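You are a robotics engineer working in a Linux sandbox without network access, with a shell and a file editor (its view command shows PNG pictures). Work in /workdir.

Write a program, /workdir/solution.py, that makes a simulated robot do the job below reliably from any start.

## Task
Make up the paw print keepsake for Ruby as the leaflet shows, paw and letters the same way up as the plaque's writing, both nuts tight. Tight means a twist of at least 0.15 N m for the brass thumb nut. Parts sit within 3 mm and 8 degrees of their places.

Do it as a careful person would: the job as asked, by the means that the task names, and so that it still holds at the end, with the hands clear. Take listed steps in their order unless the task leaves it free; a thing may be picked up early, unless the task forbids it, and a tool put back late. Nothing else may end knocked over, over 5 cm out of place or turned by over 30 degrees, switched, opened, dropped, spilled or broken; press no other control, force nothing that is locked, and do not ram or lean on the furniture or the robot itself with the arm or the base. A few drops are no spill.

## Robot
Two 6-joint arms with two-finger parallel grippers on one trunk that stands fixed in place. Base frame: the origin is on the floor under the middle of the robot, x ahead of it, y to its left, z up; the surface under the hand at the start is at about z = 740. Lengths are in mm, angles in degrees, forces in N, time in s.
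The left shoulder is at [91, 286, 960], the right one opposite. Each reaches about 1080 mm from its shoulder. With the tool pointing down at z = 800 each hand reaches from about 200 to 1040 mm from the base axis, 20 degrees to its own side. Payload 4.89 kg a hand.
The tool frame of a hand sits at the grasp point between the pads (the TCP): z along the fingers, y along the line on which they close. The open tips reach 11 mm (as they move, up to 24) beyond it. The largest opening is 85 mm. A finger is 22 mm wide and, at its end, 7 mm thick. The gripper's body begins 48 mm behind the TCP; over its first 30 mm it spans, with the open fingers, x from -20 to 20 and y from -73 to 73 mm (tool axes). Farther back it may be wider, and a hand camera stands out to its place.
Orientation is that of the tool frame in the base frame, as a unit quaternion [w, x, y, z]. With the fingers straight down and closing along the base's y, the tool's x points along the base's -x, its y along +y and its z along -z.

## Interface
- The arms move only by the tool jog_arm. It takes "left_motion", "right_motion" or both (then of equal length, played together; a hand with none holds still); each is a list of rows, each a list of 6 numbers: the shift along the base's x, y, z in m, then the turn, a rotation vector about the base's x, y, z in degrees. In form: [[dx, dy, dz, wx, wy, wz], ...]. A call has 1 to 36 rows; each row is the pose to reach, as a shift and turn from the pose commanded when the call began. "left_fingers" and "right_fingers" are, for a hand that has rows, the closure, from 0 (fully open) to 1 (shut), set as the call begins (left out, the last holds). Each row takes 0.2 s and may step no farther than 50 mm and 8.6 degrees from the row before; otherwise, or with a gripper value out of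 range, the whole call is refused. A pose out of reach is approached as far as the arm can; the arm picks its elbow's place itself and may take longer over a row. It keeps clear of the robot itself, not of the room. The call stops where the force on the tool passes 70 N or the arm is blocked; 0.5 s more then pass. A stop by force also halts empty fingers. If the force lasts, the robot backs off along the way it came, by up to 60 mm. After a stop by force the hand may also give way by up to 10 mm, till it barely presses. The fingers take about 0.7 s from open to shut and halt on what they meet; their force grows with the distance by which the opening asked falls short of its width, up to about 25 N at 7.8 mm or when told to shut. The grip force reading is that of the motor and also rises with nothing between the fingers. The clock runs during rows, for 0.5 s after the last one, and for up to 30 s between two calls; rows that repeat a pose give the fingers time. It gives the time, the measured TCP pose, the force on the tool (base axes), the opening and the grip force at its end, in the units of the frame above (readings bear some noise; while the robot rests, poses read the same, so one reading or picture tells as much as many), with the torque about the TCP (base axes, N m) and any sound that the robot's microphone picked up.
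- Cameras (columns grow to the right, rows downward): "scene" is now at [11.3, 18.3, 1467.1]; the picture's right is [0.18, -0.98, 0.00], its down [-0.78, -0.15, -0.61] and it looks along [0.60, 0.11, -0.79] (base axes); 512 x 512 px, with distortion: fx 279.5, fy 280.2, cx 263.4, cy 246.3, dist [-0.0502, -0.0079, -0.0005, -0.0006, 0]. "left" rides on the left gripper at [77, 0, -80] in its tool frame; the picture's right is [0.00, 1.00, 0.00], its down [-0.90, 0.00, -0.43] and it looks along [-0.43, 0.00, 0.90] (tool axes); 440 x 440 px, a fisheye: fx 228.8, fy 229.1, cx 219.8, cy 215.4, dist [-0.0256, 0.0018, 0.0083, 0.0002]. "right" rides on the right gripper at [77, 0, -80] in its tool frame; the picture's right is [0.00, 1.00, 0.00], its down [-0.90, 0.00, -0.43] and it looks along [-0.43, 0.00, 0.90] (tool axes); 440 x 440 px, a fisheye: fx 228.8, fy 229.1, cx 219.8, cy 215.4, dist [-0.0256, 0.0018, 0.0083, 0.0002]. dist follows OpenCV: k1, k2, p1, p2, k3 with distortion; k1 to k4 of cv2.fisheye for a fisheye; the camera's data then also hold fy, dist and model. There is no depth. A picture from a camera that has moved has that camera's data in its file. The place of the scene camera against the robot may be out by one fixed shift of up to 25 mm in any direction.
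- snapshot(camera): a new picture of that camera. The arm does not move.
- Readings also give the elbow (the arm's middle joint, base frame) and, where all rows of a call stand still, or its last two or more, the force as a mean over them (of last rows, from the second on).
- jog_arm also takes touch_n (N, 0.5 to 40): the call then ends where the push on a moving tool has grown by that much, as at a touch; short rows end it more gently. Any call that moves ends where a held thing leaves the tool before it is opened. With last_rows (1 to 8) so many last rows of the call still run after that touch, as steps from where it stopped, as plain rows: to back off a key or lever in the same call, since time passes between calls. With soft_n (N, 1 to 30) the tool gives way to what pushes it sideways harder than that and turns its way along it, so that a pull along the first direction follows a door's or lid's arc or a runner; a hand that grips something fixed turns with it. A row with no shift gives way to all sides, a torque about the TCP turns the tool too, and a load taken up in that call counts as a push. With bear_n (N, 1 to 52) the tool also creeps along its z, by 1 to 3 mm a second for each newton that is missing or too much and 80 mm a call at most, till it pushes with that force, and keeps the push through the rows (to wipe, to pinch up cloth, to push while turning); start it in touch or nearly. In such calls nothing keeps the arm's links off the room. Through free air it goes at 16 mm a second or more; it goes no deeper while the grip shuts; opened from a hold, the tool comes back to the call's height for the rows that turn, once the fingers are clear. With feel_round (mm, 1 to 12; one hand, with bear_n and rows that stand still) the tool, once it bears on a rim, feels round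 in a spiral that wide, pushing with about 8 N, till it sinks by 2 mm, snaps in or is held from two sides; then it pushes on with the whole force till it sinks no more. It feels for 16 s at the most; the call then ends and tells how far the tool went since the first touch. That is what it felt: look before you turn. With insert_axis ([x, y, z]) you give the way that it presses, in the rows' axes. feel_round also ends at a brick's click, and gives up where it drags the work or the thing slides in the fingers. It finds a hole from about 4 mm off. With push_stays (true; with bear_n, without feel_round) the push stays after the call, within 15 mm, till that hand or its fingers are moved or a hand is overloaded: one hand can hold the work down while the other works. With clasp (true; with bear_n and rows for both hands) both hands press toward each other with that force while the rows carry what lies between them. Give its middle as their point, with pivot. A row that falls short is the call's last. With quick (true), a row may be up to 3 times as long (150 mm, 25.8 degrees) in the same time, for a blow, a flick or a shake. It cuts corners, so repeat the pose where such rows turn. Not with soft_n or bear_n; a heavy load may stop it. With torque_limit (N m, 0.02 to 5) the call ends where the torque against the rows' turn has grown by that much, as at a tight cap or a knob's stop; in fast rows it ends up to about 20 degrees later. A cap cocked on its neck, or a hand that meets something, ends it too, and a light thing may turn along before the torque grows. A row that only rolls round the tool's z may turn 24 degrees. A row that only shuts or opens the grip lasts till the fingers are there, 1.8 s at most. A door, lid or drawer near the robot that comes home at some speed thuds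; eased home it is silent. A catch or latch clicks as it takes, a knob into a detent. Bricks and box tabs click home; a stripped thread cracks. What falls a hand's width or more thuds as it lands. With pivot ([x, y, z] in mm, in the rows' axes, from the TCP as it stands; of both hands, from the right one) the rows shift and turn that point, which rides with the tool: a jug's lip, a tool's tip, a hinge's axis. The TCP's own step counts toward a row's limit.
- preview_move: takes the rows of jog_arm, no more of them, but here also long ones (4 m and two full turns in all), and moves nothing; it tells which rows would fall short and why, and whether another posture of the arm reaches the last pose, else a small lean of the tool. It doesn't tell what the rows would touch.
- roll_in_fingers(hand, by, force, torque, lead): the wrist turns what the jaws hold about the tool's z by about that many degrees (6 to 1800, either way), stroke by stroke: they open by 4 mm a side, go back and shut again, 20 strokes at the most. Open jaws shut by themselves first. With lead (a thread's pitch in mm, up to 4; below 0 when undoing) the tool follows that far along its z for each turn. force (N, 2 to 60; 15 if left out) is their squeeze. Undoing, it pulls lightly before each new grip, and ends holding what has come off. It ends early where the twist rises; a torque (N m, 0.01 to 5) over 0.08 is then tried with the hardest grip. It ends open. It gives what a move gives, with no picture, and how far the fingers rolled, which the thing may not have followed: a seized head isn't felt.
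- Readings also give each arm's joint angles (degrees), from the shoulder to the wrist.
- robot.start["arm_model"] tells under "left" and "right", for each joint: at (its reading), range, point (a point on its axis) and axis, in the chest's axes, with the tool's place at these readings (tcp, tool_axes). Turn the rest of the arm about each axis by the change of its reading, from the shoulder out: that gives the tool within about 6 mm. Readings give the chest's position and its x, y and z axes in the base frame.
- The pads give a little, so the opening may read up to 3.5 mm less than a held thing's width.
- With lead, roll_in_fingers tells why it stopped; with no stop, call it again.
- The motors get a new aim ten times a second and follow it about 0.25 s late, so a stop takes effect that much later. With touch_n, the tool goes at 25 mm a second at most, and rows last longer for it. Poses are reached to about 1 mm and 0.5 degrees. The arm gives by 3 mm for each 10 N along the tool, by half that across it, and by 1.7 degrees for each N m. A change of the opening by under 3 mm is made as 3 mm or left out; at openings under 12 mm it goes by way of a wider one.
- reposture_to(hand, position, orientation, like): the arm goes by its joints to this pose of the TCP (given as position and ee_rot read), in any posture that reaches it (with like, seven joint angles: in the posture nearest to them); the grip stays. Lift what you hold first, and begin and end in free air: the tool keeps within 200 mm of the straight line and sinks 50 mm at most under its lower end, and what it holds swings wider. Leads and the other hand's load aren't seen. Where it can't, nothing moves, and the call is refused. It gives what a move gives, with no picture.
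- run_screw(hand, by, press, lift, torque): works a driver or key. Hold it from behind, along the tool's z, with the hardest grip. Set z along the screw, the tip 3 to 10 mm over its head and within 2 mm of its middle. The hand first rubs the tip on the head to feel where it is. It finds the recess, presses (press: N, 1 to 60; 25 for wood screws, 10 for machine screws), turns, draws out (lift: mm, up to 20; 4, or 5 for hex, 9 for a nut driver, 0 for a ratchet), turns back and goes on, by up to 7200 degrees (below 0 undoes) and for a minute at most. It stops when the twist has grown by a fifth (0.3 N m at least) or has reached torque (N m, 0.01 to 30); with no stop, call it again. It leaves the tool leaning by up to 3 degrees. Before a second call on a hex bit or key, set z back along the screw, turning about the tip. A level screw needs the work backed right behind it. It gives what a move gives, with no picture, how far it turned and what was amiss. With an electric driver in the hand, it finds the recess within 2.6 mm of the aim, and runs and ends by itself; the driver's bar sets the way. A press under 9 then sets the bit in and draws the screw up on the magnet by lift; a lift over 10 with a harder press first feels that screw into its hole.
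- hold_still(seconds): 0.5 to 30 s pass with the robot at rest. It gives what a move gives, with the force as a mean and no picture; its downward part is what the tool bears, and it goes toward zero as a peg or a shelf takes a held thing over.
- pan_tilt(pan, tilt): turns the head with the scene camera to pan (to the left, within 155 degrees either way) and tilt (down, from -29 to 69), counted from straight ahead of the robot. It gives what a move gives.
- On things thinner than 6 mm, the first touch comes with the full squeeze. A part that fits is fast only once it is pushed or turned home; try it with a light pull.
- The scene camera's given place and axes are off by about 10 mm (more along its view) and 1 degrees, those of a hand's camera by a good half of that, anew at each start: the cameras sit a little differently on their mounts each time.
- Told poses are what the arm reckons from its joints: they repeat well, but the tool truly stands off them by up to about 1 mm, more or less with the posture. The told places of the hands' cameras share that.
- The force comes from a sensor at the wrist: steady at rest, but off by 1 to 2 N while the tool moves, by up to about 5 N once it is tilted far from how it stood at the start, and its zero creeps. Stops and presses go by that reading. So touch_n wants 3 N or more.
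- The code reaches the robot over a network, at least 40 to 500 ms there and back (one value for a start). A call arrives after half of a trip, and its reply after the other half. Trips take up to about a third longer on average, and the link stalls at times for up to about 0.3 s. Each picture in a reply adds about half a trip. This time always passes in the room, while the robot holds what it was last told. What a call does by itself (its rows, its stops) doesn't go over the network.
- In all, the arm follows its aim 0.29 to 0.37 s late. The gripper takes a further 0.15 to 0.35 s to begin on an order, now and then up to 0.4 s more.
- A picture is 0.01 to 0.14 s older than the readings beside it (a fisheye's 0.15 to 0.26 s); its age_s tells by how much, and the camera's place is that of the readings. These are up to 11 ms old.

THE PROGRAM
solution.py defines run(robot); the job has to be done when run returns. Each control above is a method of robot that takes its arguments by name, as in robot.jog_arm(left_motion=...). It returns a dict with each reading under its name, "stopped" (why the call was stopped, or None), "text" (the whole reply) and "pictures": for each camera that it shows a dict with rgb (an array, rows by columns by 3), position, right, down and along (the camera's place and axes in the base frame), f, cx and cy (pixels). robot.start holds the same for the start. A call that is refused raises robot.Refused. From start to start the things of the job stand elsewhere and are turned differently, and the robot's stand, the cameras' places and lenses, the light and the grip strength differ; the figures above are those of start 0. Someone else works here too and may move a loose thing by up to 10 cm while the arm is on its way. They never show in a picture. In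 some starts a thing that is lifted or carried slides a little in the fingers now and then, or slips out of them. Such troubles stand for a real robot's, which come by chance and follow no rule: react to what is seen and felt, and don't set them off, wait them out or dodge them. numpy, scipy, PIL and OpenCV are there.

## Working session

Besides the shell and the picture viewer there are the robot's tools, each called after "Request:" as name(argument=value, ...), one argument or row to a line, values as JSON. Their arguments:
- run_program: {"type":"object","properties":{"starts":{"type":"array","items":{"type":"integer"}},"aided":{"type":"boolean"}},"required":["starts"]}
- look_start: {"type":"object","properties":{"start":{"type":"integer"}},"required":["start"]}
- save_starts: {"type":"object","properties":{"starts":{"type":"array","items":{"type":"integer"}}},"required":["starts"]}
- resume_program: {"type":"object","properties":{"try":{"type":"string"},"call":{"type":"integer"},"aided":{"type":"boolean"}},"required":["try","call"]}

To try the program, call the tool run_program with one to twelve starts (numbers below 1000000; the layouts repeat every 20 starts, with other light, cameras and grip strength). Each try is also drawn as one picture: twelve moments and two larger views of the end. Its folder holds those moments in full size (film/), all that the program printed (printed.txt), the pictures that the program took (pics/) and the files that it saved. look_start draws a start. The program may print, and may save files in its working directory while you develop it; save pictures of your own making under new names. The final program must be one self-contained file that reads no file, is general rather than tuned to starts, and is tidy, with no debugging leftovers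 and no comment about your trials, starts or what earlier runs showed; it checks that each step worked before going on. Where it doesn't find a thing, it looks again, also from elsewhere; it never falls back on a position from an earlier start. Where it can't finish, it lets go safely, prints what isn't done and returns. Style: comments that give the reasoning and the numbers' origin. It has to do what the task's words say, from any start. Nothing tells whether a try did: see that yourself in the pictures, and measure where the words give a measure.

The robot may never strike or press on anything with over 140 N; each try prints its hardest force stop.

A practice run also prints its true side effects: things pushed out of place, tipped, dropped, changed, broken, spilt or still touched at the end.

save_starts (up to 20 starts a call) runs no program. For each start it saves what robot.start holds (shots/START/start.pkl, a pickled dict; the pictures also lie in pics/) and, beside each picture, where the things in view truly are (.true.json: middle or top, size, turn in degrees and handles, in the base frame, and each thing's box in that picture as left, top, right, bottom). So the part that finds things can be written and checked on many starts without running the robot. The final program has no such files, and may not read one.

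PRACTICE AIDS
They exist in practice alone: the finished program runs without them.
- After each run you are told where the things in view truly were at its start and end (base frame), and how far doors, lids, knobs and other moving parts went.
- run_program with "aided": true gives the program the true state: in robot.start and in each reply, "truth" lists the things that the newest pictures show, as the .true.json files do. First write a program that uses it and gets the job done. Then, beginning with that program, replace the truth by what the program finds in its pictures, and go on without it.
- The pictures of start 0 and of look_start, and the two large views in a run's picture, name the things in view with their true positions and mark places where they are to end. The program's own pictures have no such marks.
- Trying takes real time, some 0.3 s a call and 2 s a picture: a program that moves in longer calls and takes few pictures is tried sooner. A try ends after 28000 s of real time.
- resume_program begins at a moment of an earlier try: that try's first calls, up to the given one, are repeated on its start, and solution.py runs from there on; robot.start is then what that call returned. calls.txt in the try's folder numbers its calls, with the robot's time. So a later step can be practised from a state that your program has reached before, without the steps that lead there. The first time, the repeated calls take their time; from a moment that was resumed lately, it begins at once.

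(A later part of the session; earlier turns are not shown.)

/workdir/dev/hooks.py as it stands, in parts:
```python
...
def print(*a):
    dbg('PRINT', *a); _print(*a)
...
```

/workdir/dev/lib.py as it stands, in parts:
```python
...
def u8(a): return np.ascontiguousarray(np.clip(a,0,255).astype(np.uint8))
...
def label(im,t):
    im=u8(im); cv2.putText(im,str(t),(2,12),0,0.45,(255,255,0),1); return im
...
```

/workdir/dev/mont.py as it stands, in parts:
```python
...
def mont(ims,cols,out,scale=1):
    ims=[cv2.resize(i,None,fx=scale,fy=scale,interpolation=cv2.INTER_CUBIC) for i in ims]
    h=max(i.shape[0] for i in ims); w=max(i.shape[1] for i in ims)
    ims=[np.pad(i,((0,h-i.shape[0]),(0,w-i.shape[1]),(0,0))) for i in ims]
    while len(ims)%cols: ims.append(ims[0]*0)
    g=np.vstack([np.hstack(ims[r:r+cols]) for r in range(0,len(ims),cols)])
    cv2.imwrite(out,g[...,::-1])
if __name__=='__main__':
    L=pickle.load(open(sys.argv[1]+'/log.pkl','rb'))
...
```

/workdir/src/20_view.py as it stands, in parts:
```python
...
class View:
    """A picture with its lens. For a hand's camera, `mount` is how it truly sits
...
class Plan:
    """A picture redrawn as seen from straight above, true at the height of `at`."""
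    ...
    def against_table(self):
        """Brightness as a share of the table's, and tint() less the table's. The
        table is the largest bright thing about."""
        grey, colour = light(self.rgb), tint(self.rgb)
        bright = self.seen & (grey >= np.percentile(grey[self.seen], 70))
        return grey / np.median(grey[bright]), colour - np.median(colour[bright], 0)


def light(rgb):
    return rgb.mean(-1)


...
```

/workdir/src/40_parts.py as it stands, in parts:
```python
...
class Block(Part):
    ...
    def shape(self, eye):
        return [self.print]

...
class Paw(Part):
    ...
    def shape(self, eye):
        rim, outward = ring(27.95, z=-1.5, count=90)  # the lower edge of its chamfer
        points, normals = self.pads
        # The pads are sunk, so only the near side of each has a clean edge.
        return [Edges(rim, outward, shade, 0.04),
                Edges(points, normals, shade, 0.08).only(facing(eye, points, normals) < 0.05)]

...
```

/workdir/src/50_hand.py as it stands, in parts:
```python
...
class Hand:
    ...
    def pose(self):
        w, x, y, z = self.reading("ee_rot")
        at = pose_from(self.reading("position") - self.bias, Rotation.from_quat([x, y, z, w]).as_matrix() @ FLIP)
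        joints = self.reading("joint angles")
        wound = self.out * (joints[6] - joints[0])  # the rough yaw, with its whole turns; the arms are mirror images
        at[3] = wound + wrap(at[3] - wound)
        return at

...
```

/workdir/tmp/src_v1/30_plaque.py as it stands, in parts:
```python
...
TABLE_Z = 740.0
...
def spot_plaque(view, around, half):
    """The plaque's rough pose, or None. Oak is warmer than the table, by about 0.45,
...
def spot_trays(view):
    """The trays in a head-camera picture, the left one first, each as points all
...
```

```bash
cd /workdir; head -c 29000 src/60_job.py
```

```text
# ---------------------------------------------------------------------------
# The job
# ---------------------------------------------------------------------------

CARRY = STUD_HEIGHT + 8  # a carried part's foot above the plaque: just over studs and nuts
TIGHT = 0.18  # N m: the 0.15 asked for, and three times the sensor's noise
TRIES = 10


class Job:
    def __init__(self, robot):
        self.robot = robot
        self.left, self.right = Hand(robot, "left"), Hand(robot, "right")
        self.plaque = self.work_spot = None
        self.trays = {}  # each hand's tray, as points all over it
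        self.seated = []  # each part that is in its seat, with its pose in the plaque's frame
        self.home = None  # where the part in hand lay
        self.attempt = 0

    def run(self):
        """The leaflet's steps in its order. The left tray has the paw and the letters."""
        self.insist(self.left, self.survey)
        self.insist(self.left, self.bring_plaque)
        for part in [Paw()] + [Block(letter) for letter in "RUBY"]:
            self.insist(self.left, self.install, part, POCKET_X[part.key])
        self.park(self.left)
        self.insist(self.right, self.calibrate)
        for part, x in [(Spacer(), x) for x in STUD_X] + [(Pane(), 0.0)] + [(Nut(), x) for x in STUD_X]:
            self.insist(self.right, self.install, part, x)
        self.insist(self.right, self.tighten, self.left)
        self.insist(self.left, self.tighten, self.right)

    def insist(self, hand, step, *details):
        """Do a step; after a trouble, let go and begin it anew."""
        for self.attempt in range(TRIES):
            try:
                return step(hand, *details)
            except Trouble as trouble:
                print(f"Try {self.attempt + 1} of {TRIES}: {trouble}.")
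                self.let_go(self.left)
                self.let_go(self.right)
        raise Trouble(f"{TRIES} tries at one step failed")

    def park(self, hand):
        """Out of the head camera's view and the other hand's way."""
        hand.rise(CLEAR_Z + 40)
        hand.go(pose(450, 560 * hand.out, 1020))

    # -- The table ----------------------------------------------------------

    def survey(self, hand):
        """Find the plaque and the trays with the head camera."""
        self.park(self.left)
        self.park(self.right)
        for pan, tilt in np.roll([(5, 42), (20, 48), (-10, 48), (5, 32), (5, 55)], -self.attempt, 0).tolist():
            self.robot.pan_tilt(pan=pan, tilt=tilt)
            view = View(self.robot.snapshot(camera="scene")["pictures"]["scene"])
            self.plaque, (trays, table) = spot_plaque(view, (750, 0), (450, 750)), spot_trays(view)
            if self.plaque is not None and len(trays) == 2:
                break
        else:
            raise Trouble("the plaque and its two trays are not to be seen")
        # The head camera may be out by several cm; the plaque, seen by hand, tells by how much.
        rough = self.plaque
        self.find_plaque(hand)
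        shift = self.plaque[:3] - rough[:3]
        self.trays = {self.left: trays[0] + shift, self.right: trays[1] + shift}
        # Both hands work well midway between the trays. The plaque needs 143 mm to turn in.
        y = np.mean([tray[:, 1].mean() for tray in self.trays.values()])
        tray_front = min(np.percentile(tray[:, 0], 1) for tray in self.trays.values())
        table_front = np.percentile((table + shift)[np.abs(table[:, 1] - y) < 150, 0], 1)
        self.work_spot = pose(max(tray_front - 160, table_front + 70), y, PLAQUE_Z, -90)
        dbg('survey', rough, self.plaque, self.work_spot, tray_front, table_front)  # dev

    # -- The plaque ---------------------------------------------------------

    def on_plaque(self, x, z, yaw=0.0):
        return compose(self.plaque, pose(x, 0, z, yaw))

    def find_plaque(self, hand):
        """Look for the plaque from high up, round where it last was."""
        for dx, dy, z in ((0, 0, 930), (-80, 0, 1000), (0, 120, 1000), (0, -120, 1000)):
            hand.travel(hand.within_reach(pose(self.plaque[0] + 20 + dx, self.plaque[1] + dy, z)))
            view = hand.look()
            at = spot_plaque(view, view.eye, (320, 320))
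            if at is not None:
                at, share = fit([view], plaque_outline, at, (0, 1, 2, 3), (12, 6, 3, 1.5))
                dbg('find_plaque', at, share)  # dev
                at = way_up(view, at) if share > 0.4 else None
            if at is not None:
                self.plaque = pose(*at[:2], PLAQUE_Z, wrap(at[3]))
                return
        raise Trouble("the plaque is not to be seen")

    def calibrate(self, hand):
        """Fix the hand camera's true mount and the plaque's pose, both to about 0.2 mm."""
        self.find_plaque(hand)
        views = []
        for dx, yaw, lean in ((-20, -hand.yaw, 0), (-20, 0, 0), (-40, 0, 20), (-20, hand.yaw, 0)):
            hand.travel(hand.within_reach(pose(self.plaque[0] + dx, self.plaque[1], 860, yaw, lean)))
            views.append(hand.look())
        mount, at, share = calibrate(views, self.plaque, plaque_shape(self.seated))
        dbg('calibrate', mount, at, share)  # dev
        if share < 0.6:
            raise Trouble("the views of the plaque disagree")
        hand.mount, self.plaque = mount, raised(at, PLAQUE_Z - at[2])
        hand.add_lift(PLAQUE_Z - at[2])

    def track_plaque(self, view, in_the_way):
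        """Bring the plaque's pose up to date; False if it is no longer there. The parts
        that may hide some of it come as pairs with their poses."""
        shape = plaque_shape(self.seated, [(part, compose(inverse(self.plaque), at)) for part, at in in_the_way])
        at, share = fit_long(view, shape, self.plaque, (0, 1, 3), (6, 3, 1.5))
        dbg('track', (at - self.plaque)[[0, 1, 3]], share)  # dev
        if share < 0.5:
            return False
        self.plaque = at
        return True

    def come_over(self, hand, goal, clear=CLEAR_Z, step=40.0):
        """Go to goal(), a pose that depends on the plaque's, and look. If someone has
        moved the plaque, find it again and follow it."""
        for _ in range(3):
            hand.travel(goal(), clear, step)
            view = hand.look()
            if self.track_plaque(view, [(hand.part, compose(view.hand, hand.held))] if hand.holds else []):
                return view
            self.find_plaque(hand)
        raise Trouble("the plaque is not where it was seen")

    def at_work_spot(self):
        return apart(self.plaque, self.work_spot) < 30 and abs(wrap(self.plaque[3] - self.work_spot[3])) < 10

    def bring_plaque(self, hand):
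        """Slide the plaque to the work spot, where both hands reach all of it. It is too
        wide for the jaws, so they pinch the wall between a letter's pocket and its edge."""
        self.calibrate(hand)
        if self.at_work_spot():
            return
        wall, middle = PLAQUE_HALF[1] - SQUARE_HALF, (PLAQUE_HALF[1] + SQUARE_HALF) / 2
        depth = tip_reach(wall) - 4  # the TCP above the plaque, with the tips 4 mm in
        grips = [pose(POCKET_X[c], middle * side, depth, yaw) for c in "RUBY" for side in (1, -1) for yaw in (0, 180)]
        grips = [g for g in grips if abs(compose(self.plaque, g)[3]) < 135]
        grips.sort(key=lambda g: abs(compose(self.plaque, g)[3] - compose(self.work_spot, g)[3]) + abs(g[0]))
        grip = next((g for g in grips if hand.reaches(raised(compose(self.plaque, g), 50))), None)
        if grip is None:
            raise Trouble("the plaque is out of reach")
        hand.set_gap(wall + 10)
        self.come_over(hand, lambda: raised(compose(self.plaque, grip), 50))
        start = compose(self.plaque, grip)
        hand.move(raised(start, 10), 20)
        if hand.lower(start[2]) > 1.5:
            raise Trouble("the fingers did not get into the plaque's pocket")
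        hand.set_gap(0)
        if abs(hand.gap - wall + 1) > 3:
            raise Trouble("the fingers missed the plaque's wall")
        # First straight out from between the trays, then round.
        pulled = start + pose(self.work_spot[0] - self.plaque[0], 0, 0)
        self.plaque = self.work_spot.copy()
        hand.move(pulled, 20)
        hand.move(compose(self.work_spot, grip), 20)
        self.let_go(hand)
        self.calibrate(hand)
        if not self.at_work_spot():
            raise Trouble("the plaque is not at the work spot")

    # -- Taking a part ------------------------------------------------------

    def loose(self, view, part):
        """Sightings of a kind of part, in the tray, on the table or on the plaque, but
        for those that are in their seats."""
        low = TABLE_Z + (RAILS if isinstance(part, Pane) else TRAY_FLOOR)
        seats = [view.project(compose(self.plaque, at)[:3]) for other, at in self.seated if other.key == part.key]
        for floor in (low, *(PLAQUE_Z + perch for perch in part.perches)):
            found = [at for at in part.sightings(view, view.eye, 220, floor)
                     if np.all(np.abs(to_own(self.plaque, at[:3])[:2]) < PLAQUE_HALF) == (floor != low)
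                     and all(apart(view.project(at[:3]), seat) > 12 for seat in seats)]
            if found:
                break
        return found

    def find(self, hand, part):
        """A loose part's rough pose. The hand looks over its tray first, then between
        there and the plaque, then all round."""
        tray = self.trays[hand].mean(0) + ((0, 0, 0), (-35, 20, 0), (10, -25, 0))[self.attempt % 3]  # lamps glare elsewhere
        between = (tray + self.plaque[:3]) / 2
        places = [tray, between, self.plaque[:3]] + [tray + d for d in ((-130, 0, 0), (0, -130, 0), (0, 130, 0), (100, 0, 0))]
        for place in places:
            # The camera stands 77 mm behind the TCP and sees a little more ahead than behind.
            hand.travel(hand.within_reach(pose(place[0], place[1] - 55 * hand.out, 915, hand.yaw)))
            if hand.gap < 80:
                hand.set_gap(85)
            found = self.loose(hand.look(), part)
            dbg('find', part.key, [f[:4] for f in found])  # dev
            if found:
                return found[self.attempt % len(found)]
        raise Trouble(f"the {part.name} is not to be seen")

    def grip_on(self, part, at, yaw, lean):
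        """The hand's pose that takes a part. A leaning finger's corner is its lowest point."""
        tips = to_base(pose(*at[:3], yaw), [-part.grip_x, 0, part.grip_z - part.height + 11 * np.sin(np.radians(lean))])
        return compose(pose(*tips, yaw, lean), pose(0, 0, tip_reach(part.width)))

    def choose_grip(self, hand, part, at):
        """A yaw and a lean with which the hand reaches the part and can seat it."""
        turns = (0, 180) if part.symmetry else (0, 30, -30, 60, -60, 90, -90)
        yaws = [wrap((at[3] if part.symmetry else hand.yaw) + turn) for turn in turns]
        ways = [(yaw, lean) for yaw in yaws for lean in (0, 12, 24) if abs(yaw) < 135]
        ways.sort(key=lambda way: abs(way[0] - hand.yaw) + 3 * way[1])
        for yaw, lean in ways:
            # With room to spare, so that the arm is not at full stretch.
            if hand.reaches(self.grip_on(part, at, yaw, lean) + pose(8, 0, 45)):
                return yaw, lean
        raise Trouble(f"the {part.name} is out of reach")

    def pick(self, hand, part):
        """Take a part, and see how it lies in the fingers."""
        at = self.find(hand, part)
        yaw, lean = self.choose_grip(hand, part, at)
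        hand.travel(hand.within_reach(pose(*to_base(pose(*at[:3], yaw), [77, 0, 0])[:2], CLEAR_Z, yaw)))
        views = [hand.look()]
        hand.travel(raised(self.grip_on(part, at, yaw, lean), 35))
        at, share = part.locate(views + [hand.look()], at)
        dbg('located', part.key, at[:4], share, yaw, lean)  # dev
        if share < part.sure:
            raise Trouble(f"the {part.name} is not where it was seen")
        if part.symmetry:
            yaw += wrap(at[3] - yaw, 180)
        else:
            at[3] = yaw
        grip = self.grip_on(part, at, yaw, lean)
        hand.set_gap(part.width + 16)
        hand.move(raised(grip, part.height), 20)
        if hand.lower(grip[2]) > 1.5:
            raise Trouble(f"the fingers met something beside the {part.name}")
        hand.set_gap(0)
        view = hand.look()
        self.home, share = part.fit([view], at)
        hand.part, hand.held = part, compose(inverse(view.hand), self.home)
        dbg('gripped', (self.home - at)[[0, 1, 3]], share, hand.held, hand.gap)  # dev
        if not hand.holds or share < 0.6 * part.sure:
            raise Trouble(f"the fingers missed the {part.name}")

    def let_go(self, hand):
        """Leave the hand empty, open and clear. A part goes back where it lay."""
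        if hand.holds:
            back = compose(self.home, inverse(hand.held))
            with suppress(Trouble):  # even then it is set down, not dropped
                hand.travel(raised(back, 12), self.carrying(hand), 25)
            if hand.holds:
                hand.lower(back[2] - 1)
        hand.part = None
        if hand.gap < 70:
            hand.set_gap(hand.gap + 12)
        hand.rise(CLEAR_Z)

    # -- Seating a part -----------------------------------------------------

    def placing(self, hand, x, foot):
        """The hand's pose that holds its part at that x on the plaque, the foot that far above it."""
        def turned(turn):
            return compose(self.on_plaque(x, foot + hand.part.height, turn), inverse(hand.held))

        if not hand.part.symmetry:
            return turned(180 if x < 0 else 0)  # the camera over the plaque, which it has to follow
        return min(map(turned, np.arange(0, 360, 360 if hand.part.symmetry == 360 else 180)), key=lambda p: abs(p[3] - hand.yaw))

    def carrying(self, hand):
        """The hand's height for carrying its part."""
        return self.placing(hand, 0, CARRY + hand.part.droop)[2]

    def hover(self, hand, x, foot):
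        """Carry the part there, and see whether it has shifted in the fingers. A small part's
        tilt cannot be seen, so it has to be taken anew; the pane's can be allowed for."""
        part = hand.part
        for higher in (0, 12):  # its edges may happen to fall on others in one picture
            view = self.come_over(hand, lambda: self.placing(hand, x, foot + higher), self.carrying(hand), 25)
            if not hand.holds:
                raise Trouble(f"the {part.name} slipped out")
            before = compose(view.hand, hand.held)
            now = part.follow(view, before)
            dbg('hover', None if now is None else compose(inverse(before), now), hand.gap)  # dev
            if now is not None:
                break
        if now is not None and isinstance(part, Pane):
            hand.held = compose(inverse(view.hand), now)
        elif now is None or apart(now, before) > part.blur or abs(now[3] - before[3]) > 1.5:
            raise Trouble(f"the {part.name} slid in the fingers")

    def gauge_nut(self, hand, x):
        """Brass mirrors too much to show its height well, and the slanted view turns that
        into an error sideways. So the nut touches the pane beside the stud, then is seen anew."""
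        beside = x - np.sign(x) * 28
        self.hover(hand, beside, CARRY)
        hand.move(self.placing(hand, beside, PANE_TOP + 6), 10)
        short = hand.lower(self.placing(hand, beside, PANE_TOP - 4)[2]) - 4
        if abs(short) > 3.3:
            raise Trouble("the thumb nut did not meet the pane as it should")
        hand.held[2] -= short
        hand.rise(self.placing(hand, beside, CARRY)[2])
        view = hand.look()
        at, share = hand.part.fit([view], compose(view.hand, hand.held), (), (6, 3, 1.5))
        dbg('gauge', short, compose(inverse(view.hand), at) - hand.held, share)  # dev
        hand.held = compose(inverse(view.hand), at)

    def insert(self, hand, x):
        """Lower the held part into its seat; False if it stays out."""
        part = hand.part
        self.hover(hand, x, part.entry + 8)
        hand.settle(self.placing(hand, x, part.entry + 2), to_base(hand.held, [[g, 0, -part.height] for g in part.guides]))
        z = self.placing(hand, x, part.rest)[2]
        hand.lower(z - 1)
        dbg('lowered', hand.pose - self.placing(hand, x, part.rest), hand.reading('force'))  # dev
        # A stud can catch a part twice: on its tip, and on a step 11 mm further down. The pane
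        # may hang on one step and yet let the hand come down, so it is always felt home.
        for run in range(2):
            if hand.pose[2] - z > part.sink or isinstance(part, Pane) and run == 0:
                hand.feel()
                dbg('felt', hand.pose - self.placing(hand, x, part.rest), hand.reading('force'))  # dev
        return hand.pose[2] - z < part.sink

    def install(self, hand, part, x):
        """Take a part and put it in its seat, at that x on the plaque."""
        self.pick(hand, part)
        if isinstance(part, Nut):
            self.gauge_nut(hand, x)
        elif not isinstance(part, Spacer):
            self.hover(hand, x, CARRY + part.droop)
        if not any(self.insert(hand, x) for _ in range(3)):
            raise Trouble(f"the {part.name} does not go into its seat")
        hand.part = None
        if isinstance(part, Nut):
            self.run_down(hand)
        hand.set_gap(part.width + 12)
        hand.rise(hand.aim[2] + 40)
        view = hand.look()
        seat = pose(x, 0, (PANE_TOP if isinstance(part, Nut) else part.rest) + part.height)
        if not self.track_plaque(view, [(part, compose(self.plaque, seat))]):
            view = self.come_over(hand, lambda: self.on_plaque(x, 100, 180 if x < 0 else 0))
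        at = part.follow(view, compose(self.plaque, seat))
        at = None if at is None else compose(inverse(self.plaque), at)
        dbg('seated', part.key, None if at is None else at - seat)  # dev
        ends = [[g, 0, 0] for g in part.guides]
        if at is None or np.abs(to_base(at, ends) - to_base(seat, ends)).max() > 2.5 or abs(at[3]) > 4:
            raise Trouble(f"the {part.name} does not show in its seat")
        self.seated.append((part, at))

    # -- The nuts -----------------------------------------------------------

    def run_down(self, hand):
        """Spin a nut down till it bears on the pane, six turns and 6 mm away. The twist is
        kept well under the 0.17 N m at which the loose plaque would turn along."""
        start = hand.aim
        if not any(hand.screw(raised(start, -sunk), 900, 0.1) for sunk in (0, 2.5, 5, 5)):
            raise Trouble("the thumb nut does not draw tight")
        hand.move(raised(start, -3))

    def tighten(self, hand, helper):
        """Tighten the nut on the hand's side, while the helper keeps the plaque from turning.
        Each hand first sees the plaque for itself, as the two arms' figures differ by a mm or two."""
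        nut = Nut()
        self.park(helper)
        self.come_over(hand, lambda: self.on_plaque(0, 100, hand.yaw + 90))
        at = self.on_plaque(-STUD_X[1] * hand.out, PANE_TOP + nut.height)
        self.park(hand)

        # The helper's fingers straddle the pane's other end, their tips halfway down the spacer.
        self.come_over(helper, lambda: self.on_plaque(0, 100, helper.yaw + 90))
        brace = self.on_plaque(77 * hand.out, Spacer.height / 2 + tip_reach(Pane.width), helper.yaw + 90)
        helper.set_gap(Pane.width + 16)
        helper.travel(raised(brace, 22))
        if helper.lower(brace[2]) > 1.5:
            raise Trouble("the fingers did not get round the pane")
        helper.set_gap(Pane.width + 3)

        grip = self.grip_on(nut, at, hand.yaw + 30, 0)
        hand.set_gap(nut.width + 16)
        hand.travel(raised(grip, 35), CLEAR_Z + 40)
        now = nut.follow(hand.look(), at)
        dbg('nut', None if now is None else (now - at)[:2])  # dev
        if now is None or apart(now, at) > 2.5:
            raise Trouble("the thumb nut is not where it was seen")
        hand.move(raised(grip, 14), 20)
        if hand.lower(grip[2]) > 1.5:
            raise Trouble("the fingers did not get round the thumb nut")
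        # A nut may catch and then run on for half a turn, so one high reading proves nothing.
        # On a nut that stands, the pads ride over a corner every 30 degrees, at 0.2 to 0.3 N m.
        # It counts as tight once it has held against six corners in a row.
        corners = []
        while len(corners) < 6 or min(corners[-6:]) < TIGHT:
            if len(corners) >= 24:
                raise Trouble("the thumb nut does not hold its twist")
            corners += list(hand.twist(grip, nut.width).reshape(3, 6).max(1))
        print(f"The {hand.side} nut holds {min(corners[-6:]):.2f} N m.")
        self.let_go(hand)
        self.let_go(helper)


def run(robot):
    job = Job(robot)
    try:
        job.run()
        print("The keepsake is made up and both nuts are tight.")
    except Trouble as trouble:
        print(f"Not finished: {trouble}.")
    for hand in (job.left, job.right):
        job.let_go(hand)
        job.park(hand)
```

```bash
cd /workdir; cat dev/lib.py dev/pics.py dev/sum.sh dev/ed.py dev/hooks.py dev/build.sh; ls runs/030_start213 runs/030_start213/pics | head -40; nproc
```

```text
import glob, pickle, json, os, sys
def dbg(*a): pass
for f in sorted(glob.glob('/workdir/src/*.py')): exec(compile(open(f).read(), f, 'exec'))
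from mont import mont
np.set_printoptions(precision=2, suppress=True, linewidth=200)
def u8(a): return np.ascontiguousarray(np.clip(a,0,255).astype(np.uint8))
def log(run):
    d=glob.glob(f'/workdir/runs/{run}' if '_' in run else f'/workdir/runs/{run}*')[0]
    L=pickle.load(open(d+'/log.pkl','rb'))
    if L and 'rgb' not in L[0]['pic']:
        fs=sorted([f for f in glob.glob(d+'/pics/*.png') if f.endswith(('left.png','right.png')) and not os.path.basename(f).startswith('000')],key=lambda f:int(os.path.basename(f).split('_')[0]))
        for e,f in zip(L,fs[-len(L):]): e['file']=f
    return L
def V(e):
    if 'rgb' not in e['pic']: e['pic']['rgb']=cv2.imread(e['file'])[...,::-1].copy()
    return View(e['pic'],e['mount'],e['gap'],e.get('lift',0))
def label(im,t):
    im=u8(im); cv2.putText(im,str(t),(2,12),0,0.45,(255,255,0),1); return im
def overlay(v,shape,at,scale=2,reach=1.5,box=None):
    im=u8(cv2.resize(v.rgb,None,fx=scale,fy=scale,interpolation=cv2.INTER_CUBIC))
    for e in shape(to_own(at,v.eye)):
        e=e.only(v.sees(to_base(at,e.points)))
        if not len(e.points): continue
        for p in v.project(to_base(at,e.points)): cv2.circle(im,tuple(int(x) for x in (p+.5)*scale),1,(255,0,0),-1)
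        t=trace(v,at,e,reach); m=np.abs(misses(v,at,t))<0.8
        for p in t[1][m]: cv2.circle(im,tuple(int(x) for x in (p+.5)*scale),1,(0,255,0),-1)
    if box:
        c=(v.project(at[:3])*scale).astype(int); b=box*scale
        im=np.pad(im,((b,b),(b,b),(0,0)))[c[1]:c[1]+2*b,c[0]:c[0]+2*b]
    return u8(im[::-1,::-1])
def T(e,name): return [t for t in (e['truth'] or []) if name in t['name']]
from lib import *
L=log(sys.argv[1]); scale=float(sys.argv[2]); cols=int(sys.argv[3])
idx=[j for a in sys.argv[4:] for j in (range(int(a.split('-')[0]),int(a.split('-')[1])+1) if '-' in a else [int(a)])]
mont([label(V(L[i]).rgb[::-1,::-1],f"{i} {L[i]['name']}") for i in idx],cols,'tmp/m.png',scale)
#!/bin/bash
# summary of troubles per run
for d in /workdir/runs/$1_start*; do echo "== $(basename $d) $(tail -1 $d/dbg.txt | cut -c1-90)"; grep -E "${2:-PRINT Try|STOP|SOUND|resync}" $d/dbg.txt | cut -c1-${3:-150}; done
def sub(f,a,b,n=1):
    s=open(f).read(); assert a in s,(f,a); open(f,'w').write(s.replace(a,b) if n==0 else s.replace(a,b,n))
def between(f,a,b,new):
    s=open(f).read(); i=s.index(a); j=s.index(b,i) if b else len(s); open(f,'w').write(s[:i]+new+s[j:])
G,V,Q,P,H,J=['/workdir/src/'+f for f in ('10_geometry.py','20_view.py','30_plaque.py','40_parts.py','50_hand.py','60_job.py')]


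import pickle, time, sys, traceback
np.set_printoptions(precision=2, suppress=True, linewidth=200)
LOG = []
STATE = {'t': 0, 'job': None, 'n': 0}
def dbg(*a):
    with open('dbg.txt', 'a') as f:
        _print(f"[{STATE['t']:.0f} #{len(LOG)-1} c{STATE['n']}]", *[round(float(x), 2) if isinstance(x, (float, np.floating)) else x for x in a], file=f)
_print = print
def print(*a):
    dbg('PRINT', *a); _print(*a)
class Spy:
    def __init__(self, robot): self.robot = robot; self.start = robot.start; self.last = None; self.n = 0
    def __getattr__(self, name):
        f = getattr(self.robot, name)
        def call(**kw):
            r = f(**kw); self.last = r; self.n += 1; STATE['n'] = self.n
            if r.get('t') is not None: STATE['t'] = r['t']
            if name != 'preview_move':
                s = r.get('stopped')
                if s and 'changed by as much' not in s and 'rose to the torque' not in s: dbg('STOP', name, s[:200])
                extra = [l for l in r['text'].split('\n') if 'sound' in l.lower() or 'thud' in l or 'click' in l]
                if extra: dbg('SOUND', extra)
            return r
        return call
_look = Hand.look
def look(self):
    v = _look(self); j = STATE['job']
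    LOG.append(dict(name=sys._getframe(1).f_code.co_name, pic={k: x for k, x in v.lens.items() if k != 'rgb'}, gap=v.gap, mount=self.mount.copy(),
                    lift=self.lift, side=self.side, t=STATE['t'], call=self.robot.n, truth=self.robot.last.get('truth'),
                    plaque=None if j is None or j.plaque is None else j.plaque.copy(), seated=[] if j is None else [(p.key, at.copy()) for p, at in j.seated],
                    part=getattr(self, 'part', None) and self.part.key, held=None if getattr(self, 'held', None) is None else self.held.copy()))
    return v
Hand.look = look
_init = Job.__init__
def init(self, robot):
    _init(self, robot); STATE['job'] = self
Job.__init__ = init
_run = run
def run(robot):
    try: _run(Spy(robot))
    finally: pickle.dump(LOG, open('log.pkl', 'wb'))
#!/bin/bash
cd /workdir
if [ "$1" = final ]; then cat src/*.py | grep -v '# dev$' > solution.py; else cat src/*.py dev/hooks.py "$@" > solution.py; fi
python3 -c "import ast;ast.parse(open('solution.py').read())"
runs/030_start213:
calls.txt
dbg.txt
film
film.png
log.pkl
pics
printed.txt
solution.py

runs/030_start213/pics:
000_left.json
000_left.png
000_right.json
000_right.png
000_scene.json
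000_scene.png
001_left.json
001_left.png
002_right.json
002_right.png
007_scene.json
007_scene.png
009_scene.json
009_scene.png
011_scene.json
011_scene.png
013_scene.json
013_scene.png
015_scene.json
015_scene.png
020_scene.json
020_scene.png
022_scene.json
022_scene.png
024_scene.json
024_scene.png
026_scene.json
026_scene.png
028_scene.json
2
```

```bash
cd /workdir; cat dev/mont.py; cat > dev/t_scene.py <<'E'
from lib import *
def load(f):
    j=json.load(open(f.replace('.png','.json'))); j['rgb']=cv2.imread(f)[...,::-1].copy(); return j
if __name__=='__main__':
  fs=sorted(glob.glob('runs/030_start213/pics/*_scene.png'))[1:6]
  ims=[]
  for f in fs:
    p=load(f); print(p.keys()) if f==fs[0] else 0
    v=View(p); pl=spot_plaque(v,(750,0),(450,750)); tr,tb=spot_trays(v); print(f[-14:],pl,[len(t)*16 for t in tr])
    if f==fs[0]:
        plan = Plan(v, pose(750, 0, TABLE_Z), (450, 750), 4); grey,colour=plan.against_table()
        tray = (grey > 0.25) & (grey < 0.8) & (colour.sum(-1) < -0.12) & (colour[..., 0] > -0.35)
        ims=[u8(v.rgb),u8(plan.rgb),u8(np.dstack([tray*255]*3)),u8(np.dstack([grey*128]*3)),u8(np.dstack([128+colour.sum(-1)*300]*3))]
  ims=[np.pad(i,((0,512-i.shape[0]),(0,(512 if k==0 else 230)-i.shape[1]),(0,0))) for k,i in enumerate(ims)]
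  cv2.imwrite('tmp/m.png',np.hstack(ims)[...,::-1])
E
python3 dev/t_scene.py
```

```text
import sys,pickle,cv2,numpy as np
def mont(ims,cols,out,scale=1):
    ims=[cv2.resize(i,None,fx=scale,fy=scale,interpolation=cv2.INTER_CUBIC) for i in ims]
    h=max(i.shape[0] for i in ims); w=max(i.shape[1] for i in ims)
    ims=[np.pad(i,((0,h-i.shape[0]),(0,w-i.shape[1]),(0,0))) for i in ims]
    while len(ims)%cols: ims.append(ims[0]*0)
    g=np.vstack([np.hstack(ims[r:r+cols]) for r in range(0,len(ims),cols)])
    cv2.imwrite(out,g[...,::-1])
if __name__=='__main__':
    L=pickle.load(open(sys.argv[1]+'/log.pkl','rb'))
    scale=float(sys.argv[2]); cols=int(sys.argv[3]); names=sys.argv[4:]
    ims=[]
    for n,c,p,_,_ in L:
        if not names or n in names:
            im=np.ascontiguousarray(p['rgb'][::-1,::-1] if c!='scene' else p['rgb'])
            cv2.putText(im,n,(2,12),0,0.4,(255,255,0),1); ims.append(im)
    mont(ims,cols,'tmp/m.png',scale)
dict_keys(['position', 'right', 'down', 'along', 'f', 'cx', 'cy', 'fy', 'dist', 'model', 'age_s', 'rgb'])
/007_scene.png [858.   4. 760. 120.   0.   0.] []
/009_scene.png [866.   8. 760. 120.   0.   0.] []
/011_scene.png [842.   8. 760. 123.   0.   0.] []
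/013_scene.png [862.   0. 760. 120.   0.   0.] []
/015_scene.png [850.   8. 760. 123.   0.   0.] []
```

View /workdir/tmp/m.png

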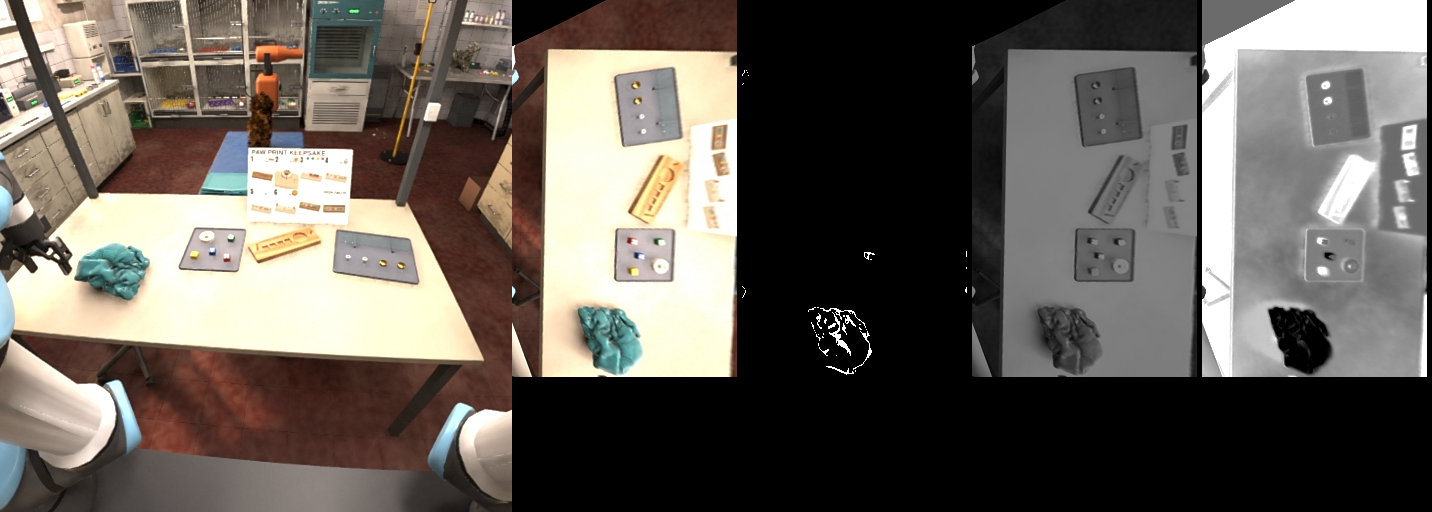

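```bash
cd /workdir; ls shots | wc -l; ls shots | tr '\n' ' '; ls shots/$(ls shots | head -1) shots/$(ls shots | head -1)/pics; python3 -c "
import json,glob
f=sorted(glob.glob('shots/*/pics/000_scene.true.json'))[0]
for t in json.load(open(f)): print(t)
" | cut -c1-260
```

```text
20
0 1 10 11 12 13 14 15 16 17 18 19 2 3 4 5 6 7 8 9 shots/0:
pics
start.pkl

shots/0/pics:
000_left.json
000_left.png
000_left.true.json
000_right.json
000_right.png
000_right.true.json
000_scene.json
000_scene.png
000_scene.true.json
time_s
things
```

Request:
save_starts(
  starts=[5000,5001,5002,5003,5004,5005,5006,5007,5008,5009,5010,5011,5012,5013,5014,5015,5016,5017,5018,5019],
)

```text
shots/5000: start.pkl, pics/000_scene.true.json, pics/000_right.true.json, pics/000_left.true.json
shots/5001: start.pkl, pics/000_scene.true.json, pics/000_right.true.json, pics/000_left.true.json
shots/5002: start.pkl, pics/000_scene.true.json, pics/000_right.true.json, pics/000_left.true.json
shots/5003: start.pkl, pics/000_scene.true.json, pics/000_right.true.json, pics/000_left.true.json
shots/5004: start.pkl, pics/000_scene.true.json, pics/000_right.true.json, pics/000_left.true.json
shots/5005: start.pkl, pics/000_scene.true.json, pics/000_right.true.json, pics/000_left.true.json
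shots/5006: start.pkl, pics/000_scene.true.json, pics/000_right.true.json, pics/000_left.true.json
shots/5007: start.pkl, pics/000_scene.true.json, pics/000_right.true.json, pics/000_left.true.json
shots/5008: start.pkl, pics/000_scene.true.json, pics/000_right.true.json, pics/000_left.true.json
shots/5009: start.pkl, pics/000_scene.true.json, pics/000_right.true.json, pics/000_left.true.json
shots/5010: start.pkl, pics/000_scene.true.json, pics/000_right.true.json, pics/000_left.true.json
shots/5011: start.pkl, pics/000_scene.true.json, pics/000_right.true.json, pics/000_left.true.json
shots/5012: start.pkl, pics/000_scene.true.json, pics/000_right.true.json, pics/000_left.true.json
shots/5013: start.pkl, pics/000_scene.true.json, pics/000_right.true.json, pics/000_left.true.json
shots/5014: start.pkl, pics/000_scene.true.json, pics/000_right.true.json, pics/000_left.true.json
shots/5015: start.pkl, pics/000_scene.true.json, pics/000_right.true.json, pics/000_left.true.json
shots/5016: start.pkl, pics/000_scene.true.json, pics/000_right.true.json, pics/000_left.true.json
shots/5017: start.pkl, pics/000_scene.true.json, pics/000_right.true.json, pics/000_left.true.json
shots/5018: start.pkl, pics/000_scene.true.json, pics/000_right.true.json, pics/000_left.true.json
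shots/5019: start.pkl, pics/000_scene.true.json, pics/000_right.true.json, pics/000_left.true.json
```

Request:
save_starts(
  starts=[5020,5021,5022,5023,5024,5025,5026,5027,5028,5029,5030,5031,5032,5033,5034,5035,5036,5037,5038,5039],
)

```text
shots/5020: start.pkl, pics/000_scene.true.json, pics/000_right.true.json, pics/000_left.true.json
shots/5021: start.pkl, pics/000_scene.true.json, pics/000_right.true.json, pics/000_left.true.json
shots/5022: start.pkl, pics/000_scene.true.json, pics/000_right.true.json, pics/000_left.true.json
shots/5023: start.pkl, pics/000_scene.true.json, pics/000_right.true.json, pics/000_left.true.json
shots/5024: start.pkl, pics/000_scene.true.json, pics/000_right.true.json, pics/000_left.true.json
shots/5025: start.pkl, pics/000_scene.true.json, pics/000_right.true.json, pics/000_left.true.json
shots/5026: start.pkl, pics/000_scene.true.json, pics/000_right.true.json, pics/000_left.true.json
shots/5027: start.pkl, pics/000_scene.true.json, pics/000_right.true.json, pics/000_left.true.json
shots/5028: start.pkl, pics/000_scene.true.json, pics/000_right.true.json, pics/000_left.true.json
shots/5029: start.pkl, pics/000_scene.true.json, pics/000_right.true.json, pics/000_left.true.json
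shots/5030: start.pkl, pics/000_scene.true.json, pics/000_right.true.json, pics/000_left.true.json
shots/5031: start.pkl, pics/000_scene.true.json, pics/000_right.true.json, pics/000_left.true.json
shots/5032: start.pkl, pics/000_scene.true.json, pics/000_right.true.json, pics/000_left.true.json
shots/5033: start.pkl, pics/000_scene.true.json, pics/000_right.true.json, pics/000_left.true.json
shots/5034: start.pkl, pics/000_scene.true.json, pics/000_right.true.json, pics/000_left.true.json
shots/5035: start.pkl, pics/000_scene.true.json, pics/000_right.true.json, pics/000_left.true.json
shots/5036: start.pkl, pics/000_scene.true.json, pics/000_right.true.json, pics/000_left.true.json
shots/5037: start.pkl, pics/000_scene.true.json, pics/000_right.true.json, pics/000_left.true.json
shots/5038: start.pkl, pics/000_scene.true.json, pics/000_right.true.json, pics/000_left.true.json
shots/5039: start.pkl, pics/000_scene.true.json, pics/000_right.true.json, pics/000_left.true.json
```

Request:
save_starts(
  starts=[5040,5041,5042,5043,5044,5045,5046,5047,5048,5049,5050,5051,5052,5053,5054,5055,5056,5057,5058,5059],
)

```text
shots/5040: start.pkl, pics/000_scene.true.json, pics/000_right.true.json, pics/000_left.true.json
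shots/5041: start.pkl, pics/000_scene.true.json, pics/000_right.true.json, pics/000_left.true.json
shots/5042: start.pkl, pics/000_scene.true.json, pics/000_right.true.json, pics/000_left.true.json
shots/5043: start.pkl, pics/000_scene.true.json, pics/000_right.true.json, pics/000_left.true.json
shots/5044: start.pkl, pics/000_scene.true.json, pics/000_right.true.json, pics/000_left.true.json
shots/5045: start.pkl, pics/000_scene.true.json, pics/000_right.true.json, pics/000_left.true.json
shots/5046: start.pkl, pics/000_scene.true.json, pics/000_right.true.json, pics/000_left.true.json
shots/5047: start.pkl, pics/000_scene.true.json, pics/000_right.true.json, pics/000_left.true.json
shots/5048: start.pkl, pics/000_scene.true.json, pics/000_right.true.json, pics/000_left.true.json
shots/5049: start.pkl, pics/000_scene.true.json, pics/000_right.true.json, pics/000_left.true.json
shots/5050: start.pkl, pics/000_scene.true.json, pics/000_right.true.json, pics/000_left.true.json
shots/5051: start.pkl, pics/000_scene.true.json, pics/000_right.true.json, pics/000_left.true.json
shots/5052: start.pkl, pics/000_scene.true.json, pics/000_right.true.json, pics/000_left.true.json
shots/5053: start.pkl, pics/000_scene.true.json, pics/000_right.true.json, pics/000_left.true.json
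shots/5054: start.pkl, pics/000_scene.true.json, pics/000_right.true.json, pics/000_left.true.json
shots/5055: start.pkl, pics/000_scene.true.json, pics/000_right.true.json, pics/000_left.true.json
shots/5056: start.pkl, pics/000_scene.true.json, pics/000_right.true.json, pics/000_left.true.json
shots/5057: start.pkl, pics/000_scene.true.json, pics/000_right.true.json, pics/000_left.true.json
shots/5058: start.pkl, pics/000_scene.true.json, pics/000_right.true.json, pics/000_left.true.json
shots/5059: start.pkl, pics/000_scene.true.json, pics/000_right.true.json, pics/000_left.true.json
```

```bash
cd /workdir; cat > dev/t_scene2.py <<'E'
from lib import *
from t_scene import load
ims=[]
for d in sorted(glob.glob('shots/*'),key=lambda s:int(s.split('/')[1])):
    f=d+'/pics/000_scene.png'; v=View(load(f))
    th=json.load(open(f.replace('.png','.true.json')))['things']
    if d=='shots/0': print([t for t in th if 'tray' in t['name']])
    plan = Plan(v, pose(750, 0, TABLE_Z), (450, 750), 4); grey,colour=plan.against_table()
    g=light(plan.rgb); b=plan.seen&(g>=np.percentile(g[plan.seen],70))
    tr,tb=spot_trays(v)
    print(d[6:],np.median(plan.rgb[b],0).round(),len(tr),[len(t)*16 for t in tr])
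    ims.append(label(cv2.resize(u8(v.rgb),None,fx=.3,fy=.3,interpolation=cv2.INTER_AREA),d[6:]))
mont(ims,10,'tmp/m.png')
E
python3 dev/t_scene2.py | awk 'NR==1 || $0 !~ / 2 \[/' | cut -c1-700
```

```text
[{'name': 'keepsake parts tray', 'centre': [839.0, -122.0, 747.0], 'size': [290.0, 240.0, 14.0], 'yaw': -89.0, 'tilt': 0, 'foot_top_z': [740.0, 754.0], 'box': [299, 171, 382, 223]}, {'name': 'keepsake parts tray', 'centre': [850.0, 480.0, 746.0], 'size': [220.0, 240.0, 12.0], 'yaw': -90.0, 'tilt': 0, 'foot_top_z': [740.0, 752.0], 'box': [154, 157, 224, 201]}]
1 [208. 196. 168.] 1 [70592]
8 [180. 170. 150.] 1 [65600]
12 [242. 210. 168.] 3 [45056, 47312, 62624]
5000 [208. 184. 149.] 1 [62976]
5018 [212. 192. 161.] 1 [65472]
5024 [254. 247. 210.] 1 [59040]
5027 [220. 209. 185.] 1 [64656]
5031 [203. 186. 154.] 1 [67024]
5035 [215. 194. 159.] 1 [69936]
5038 [236. 214. 184.] 1 [63552]
5050 [209. 193. 158.] 1 [64608]
5051 [232. 218. 193.] 1 [66224]
```

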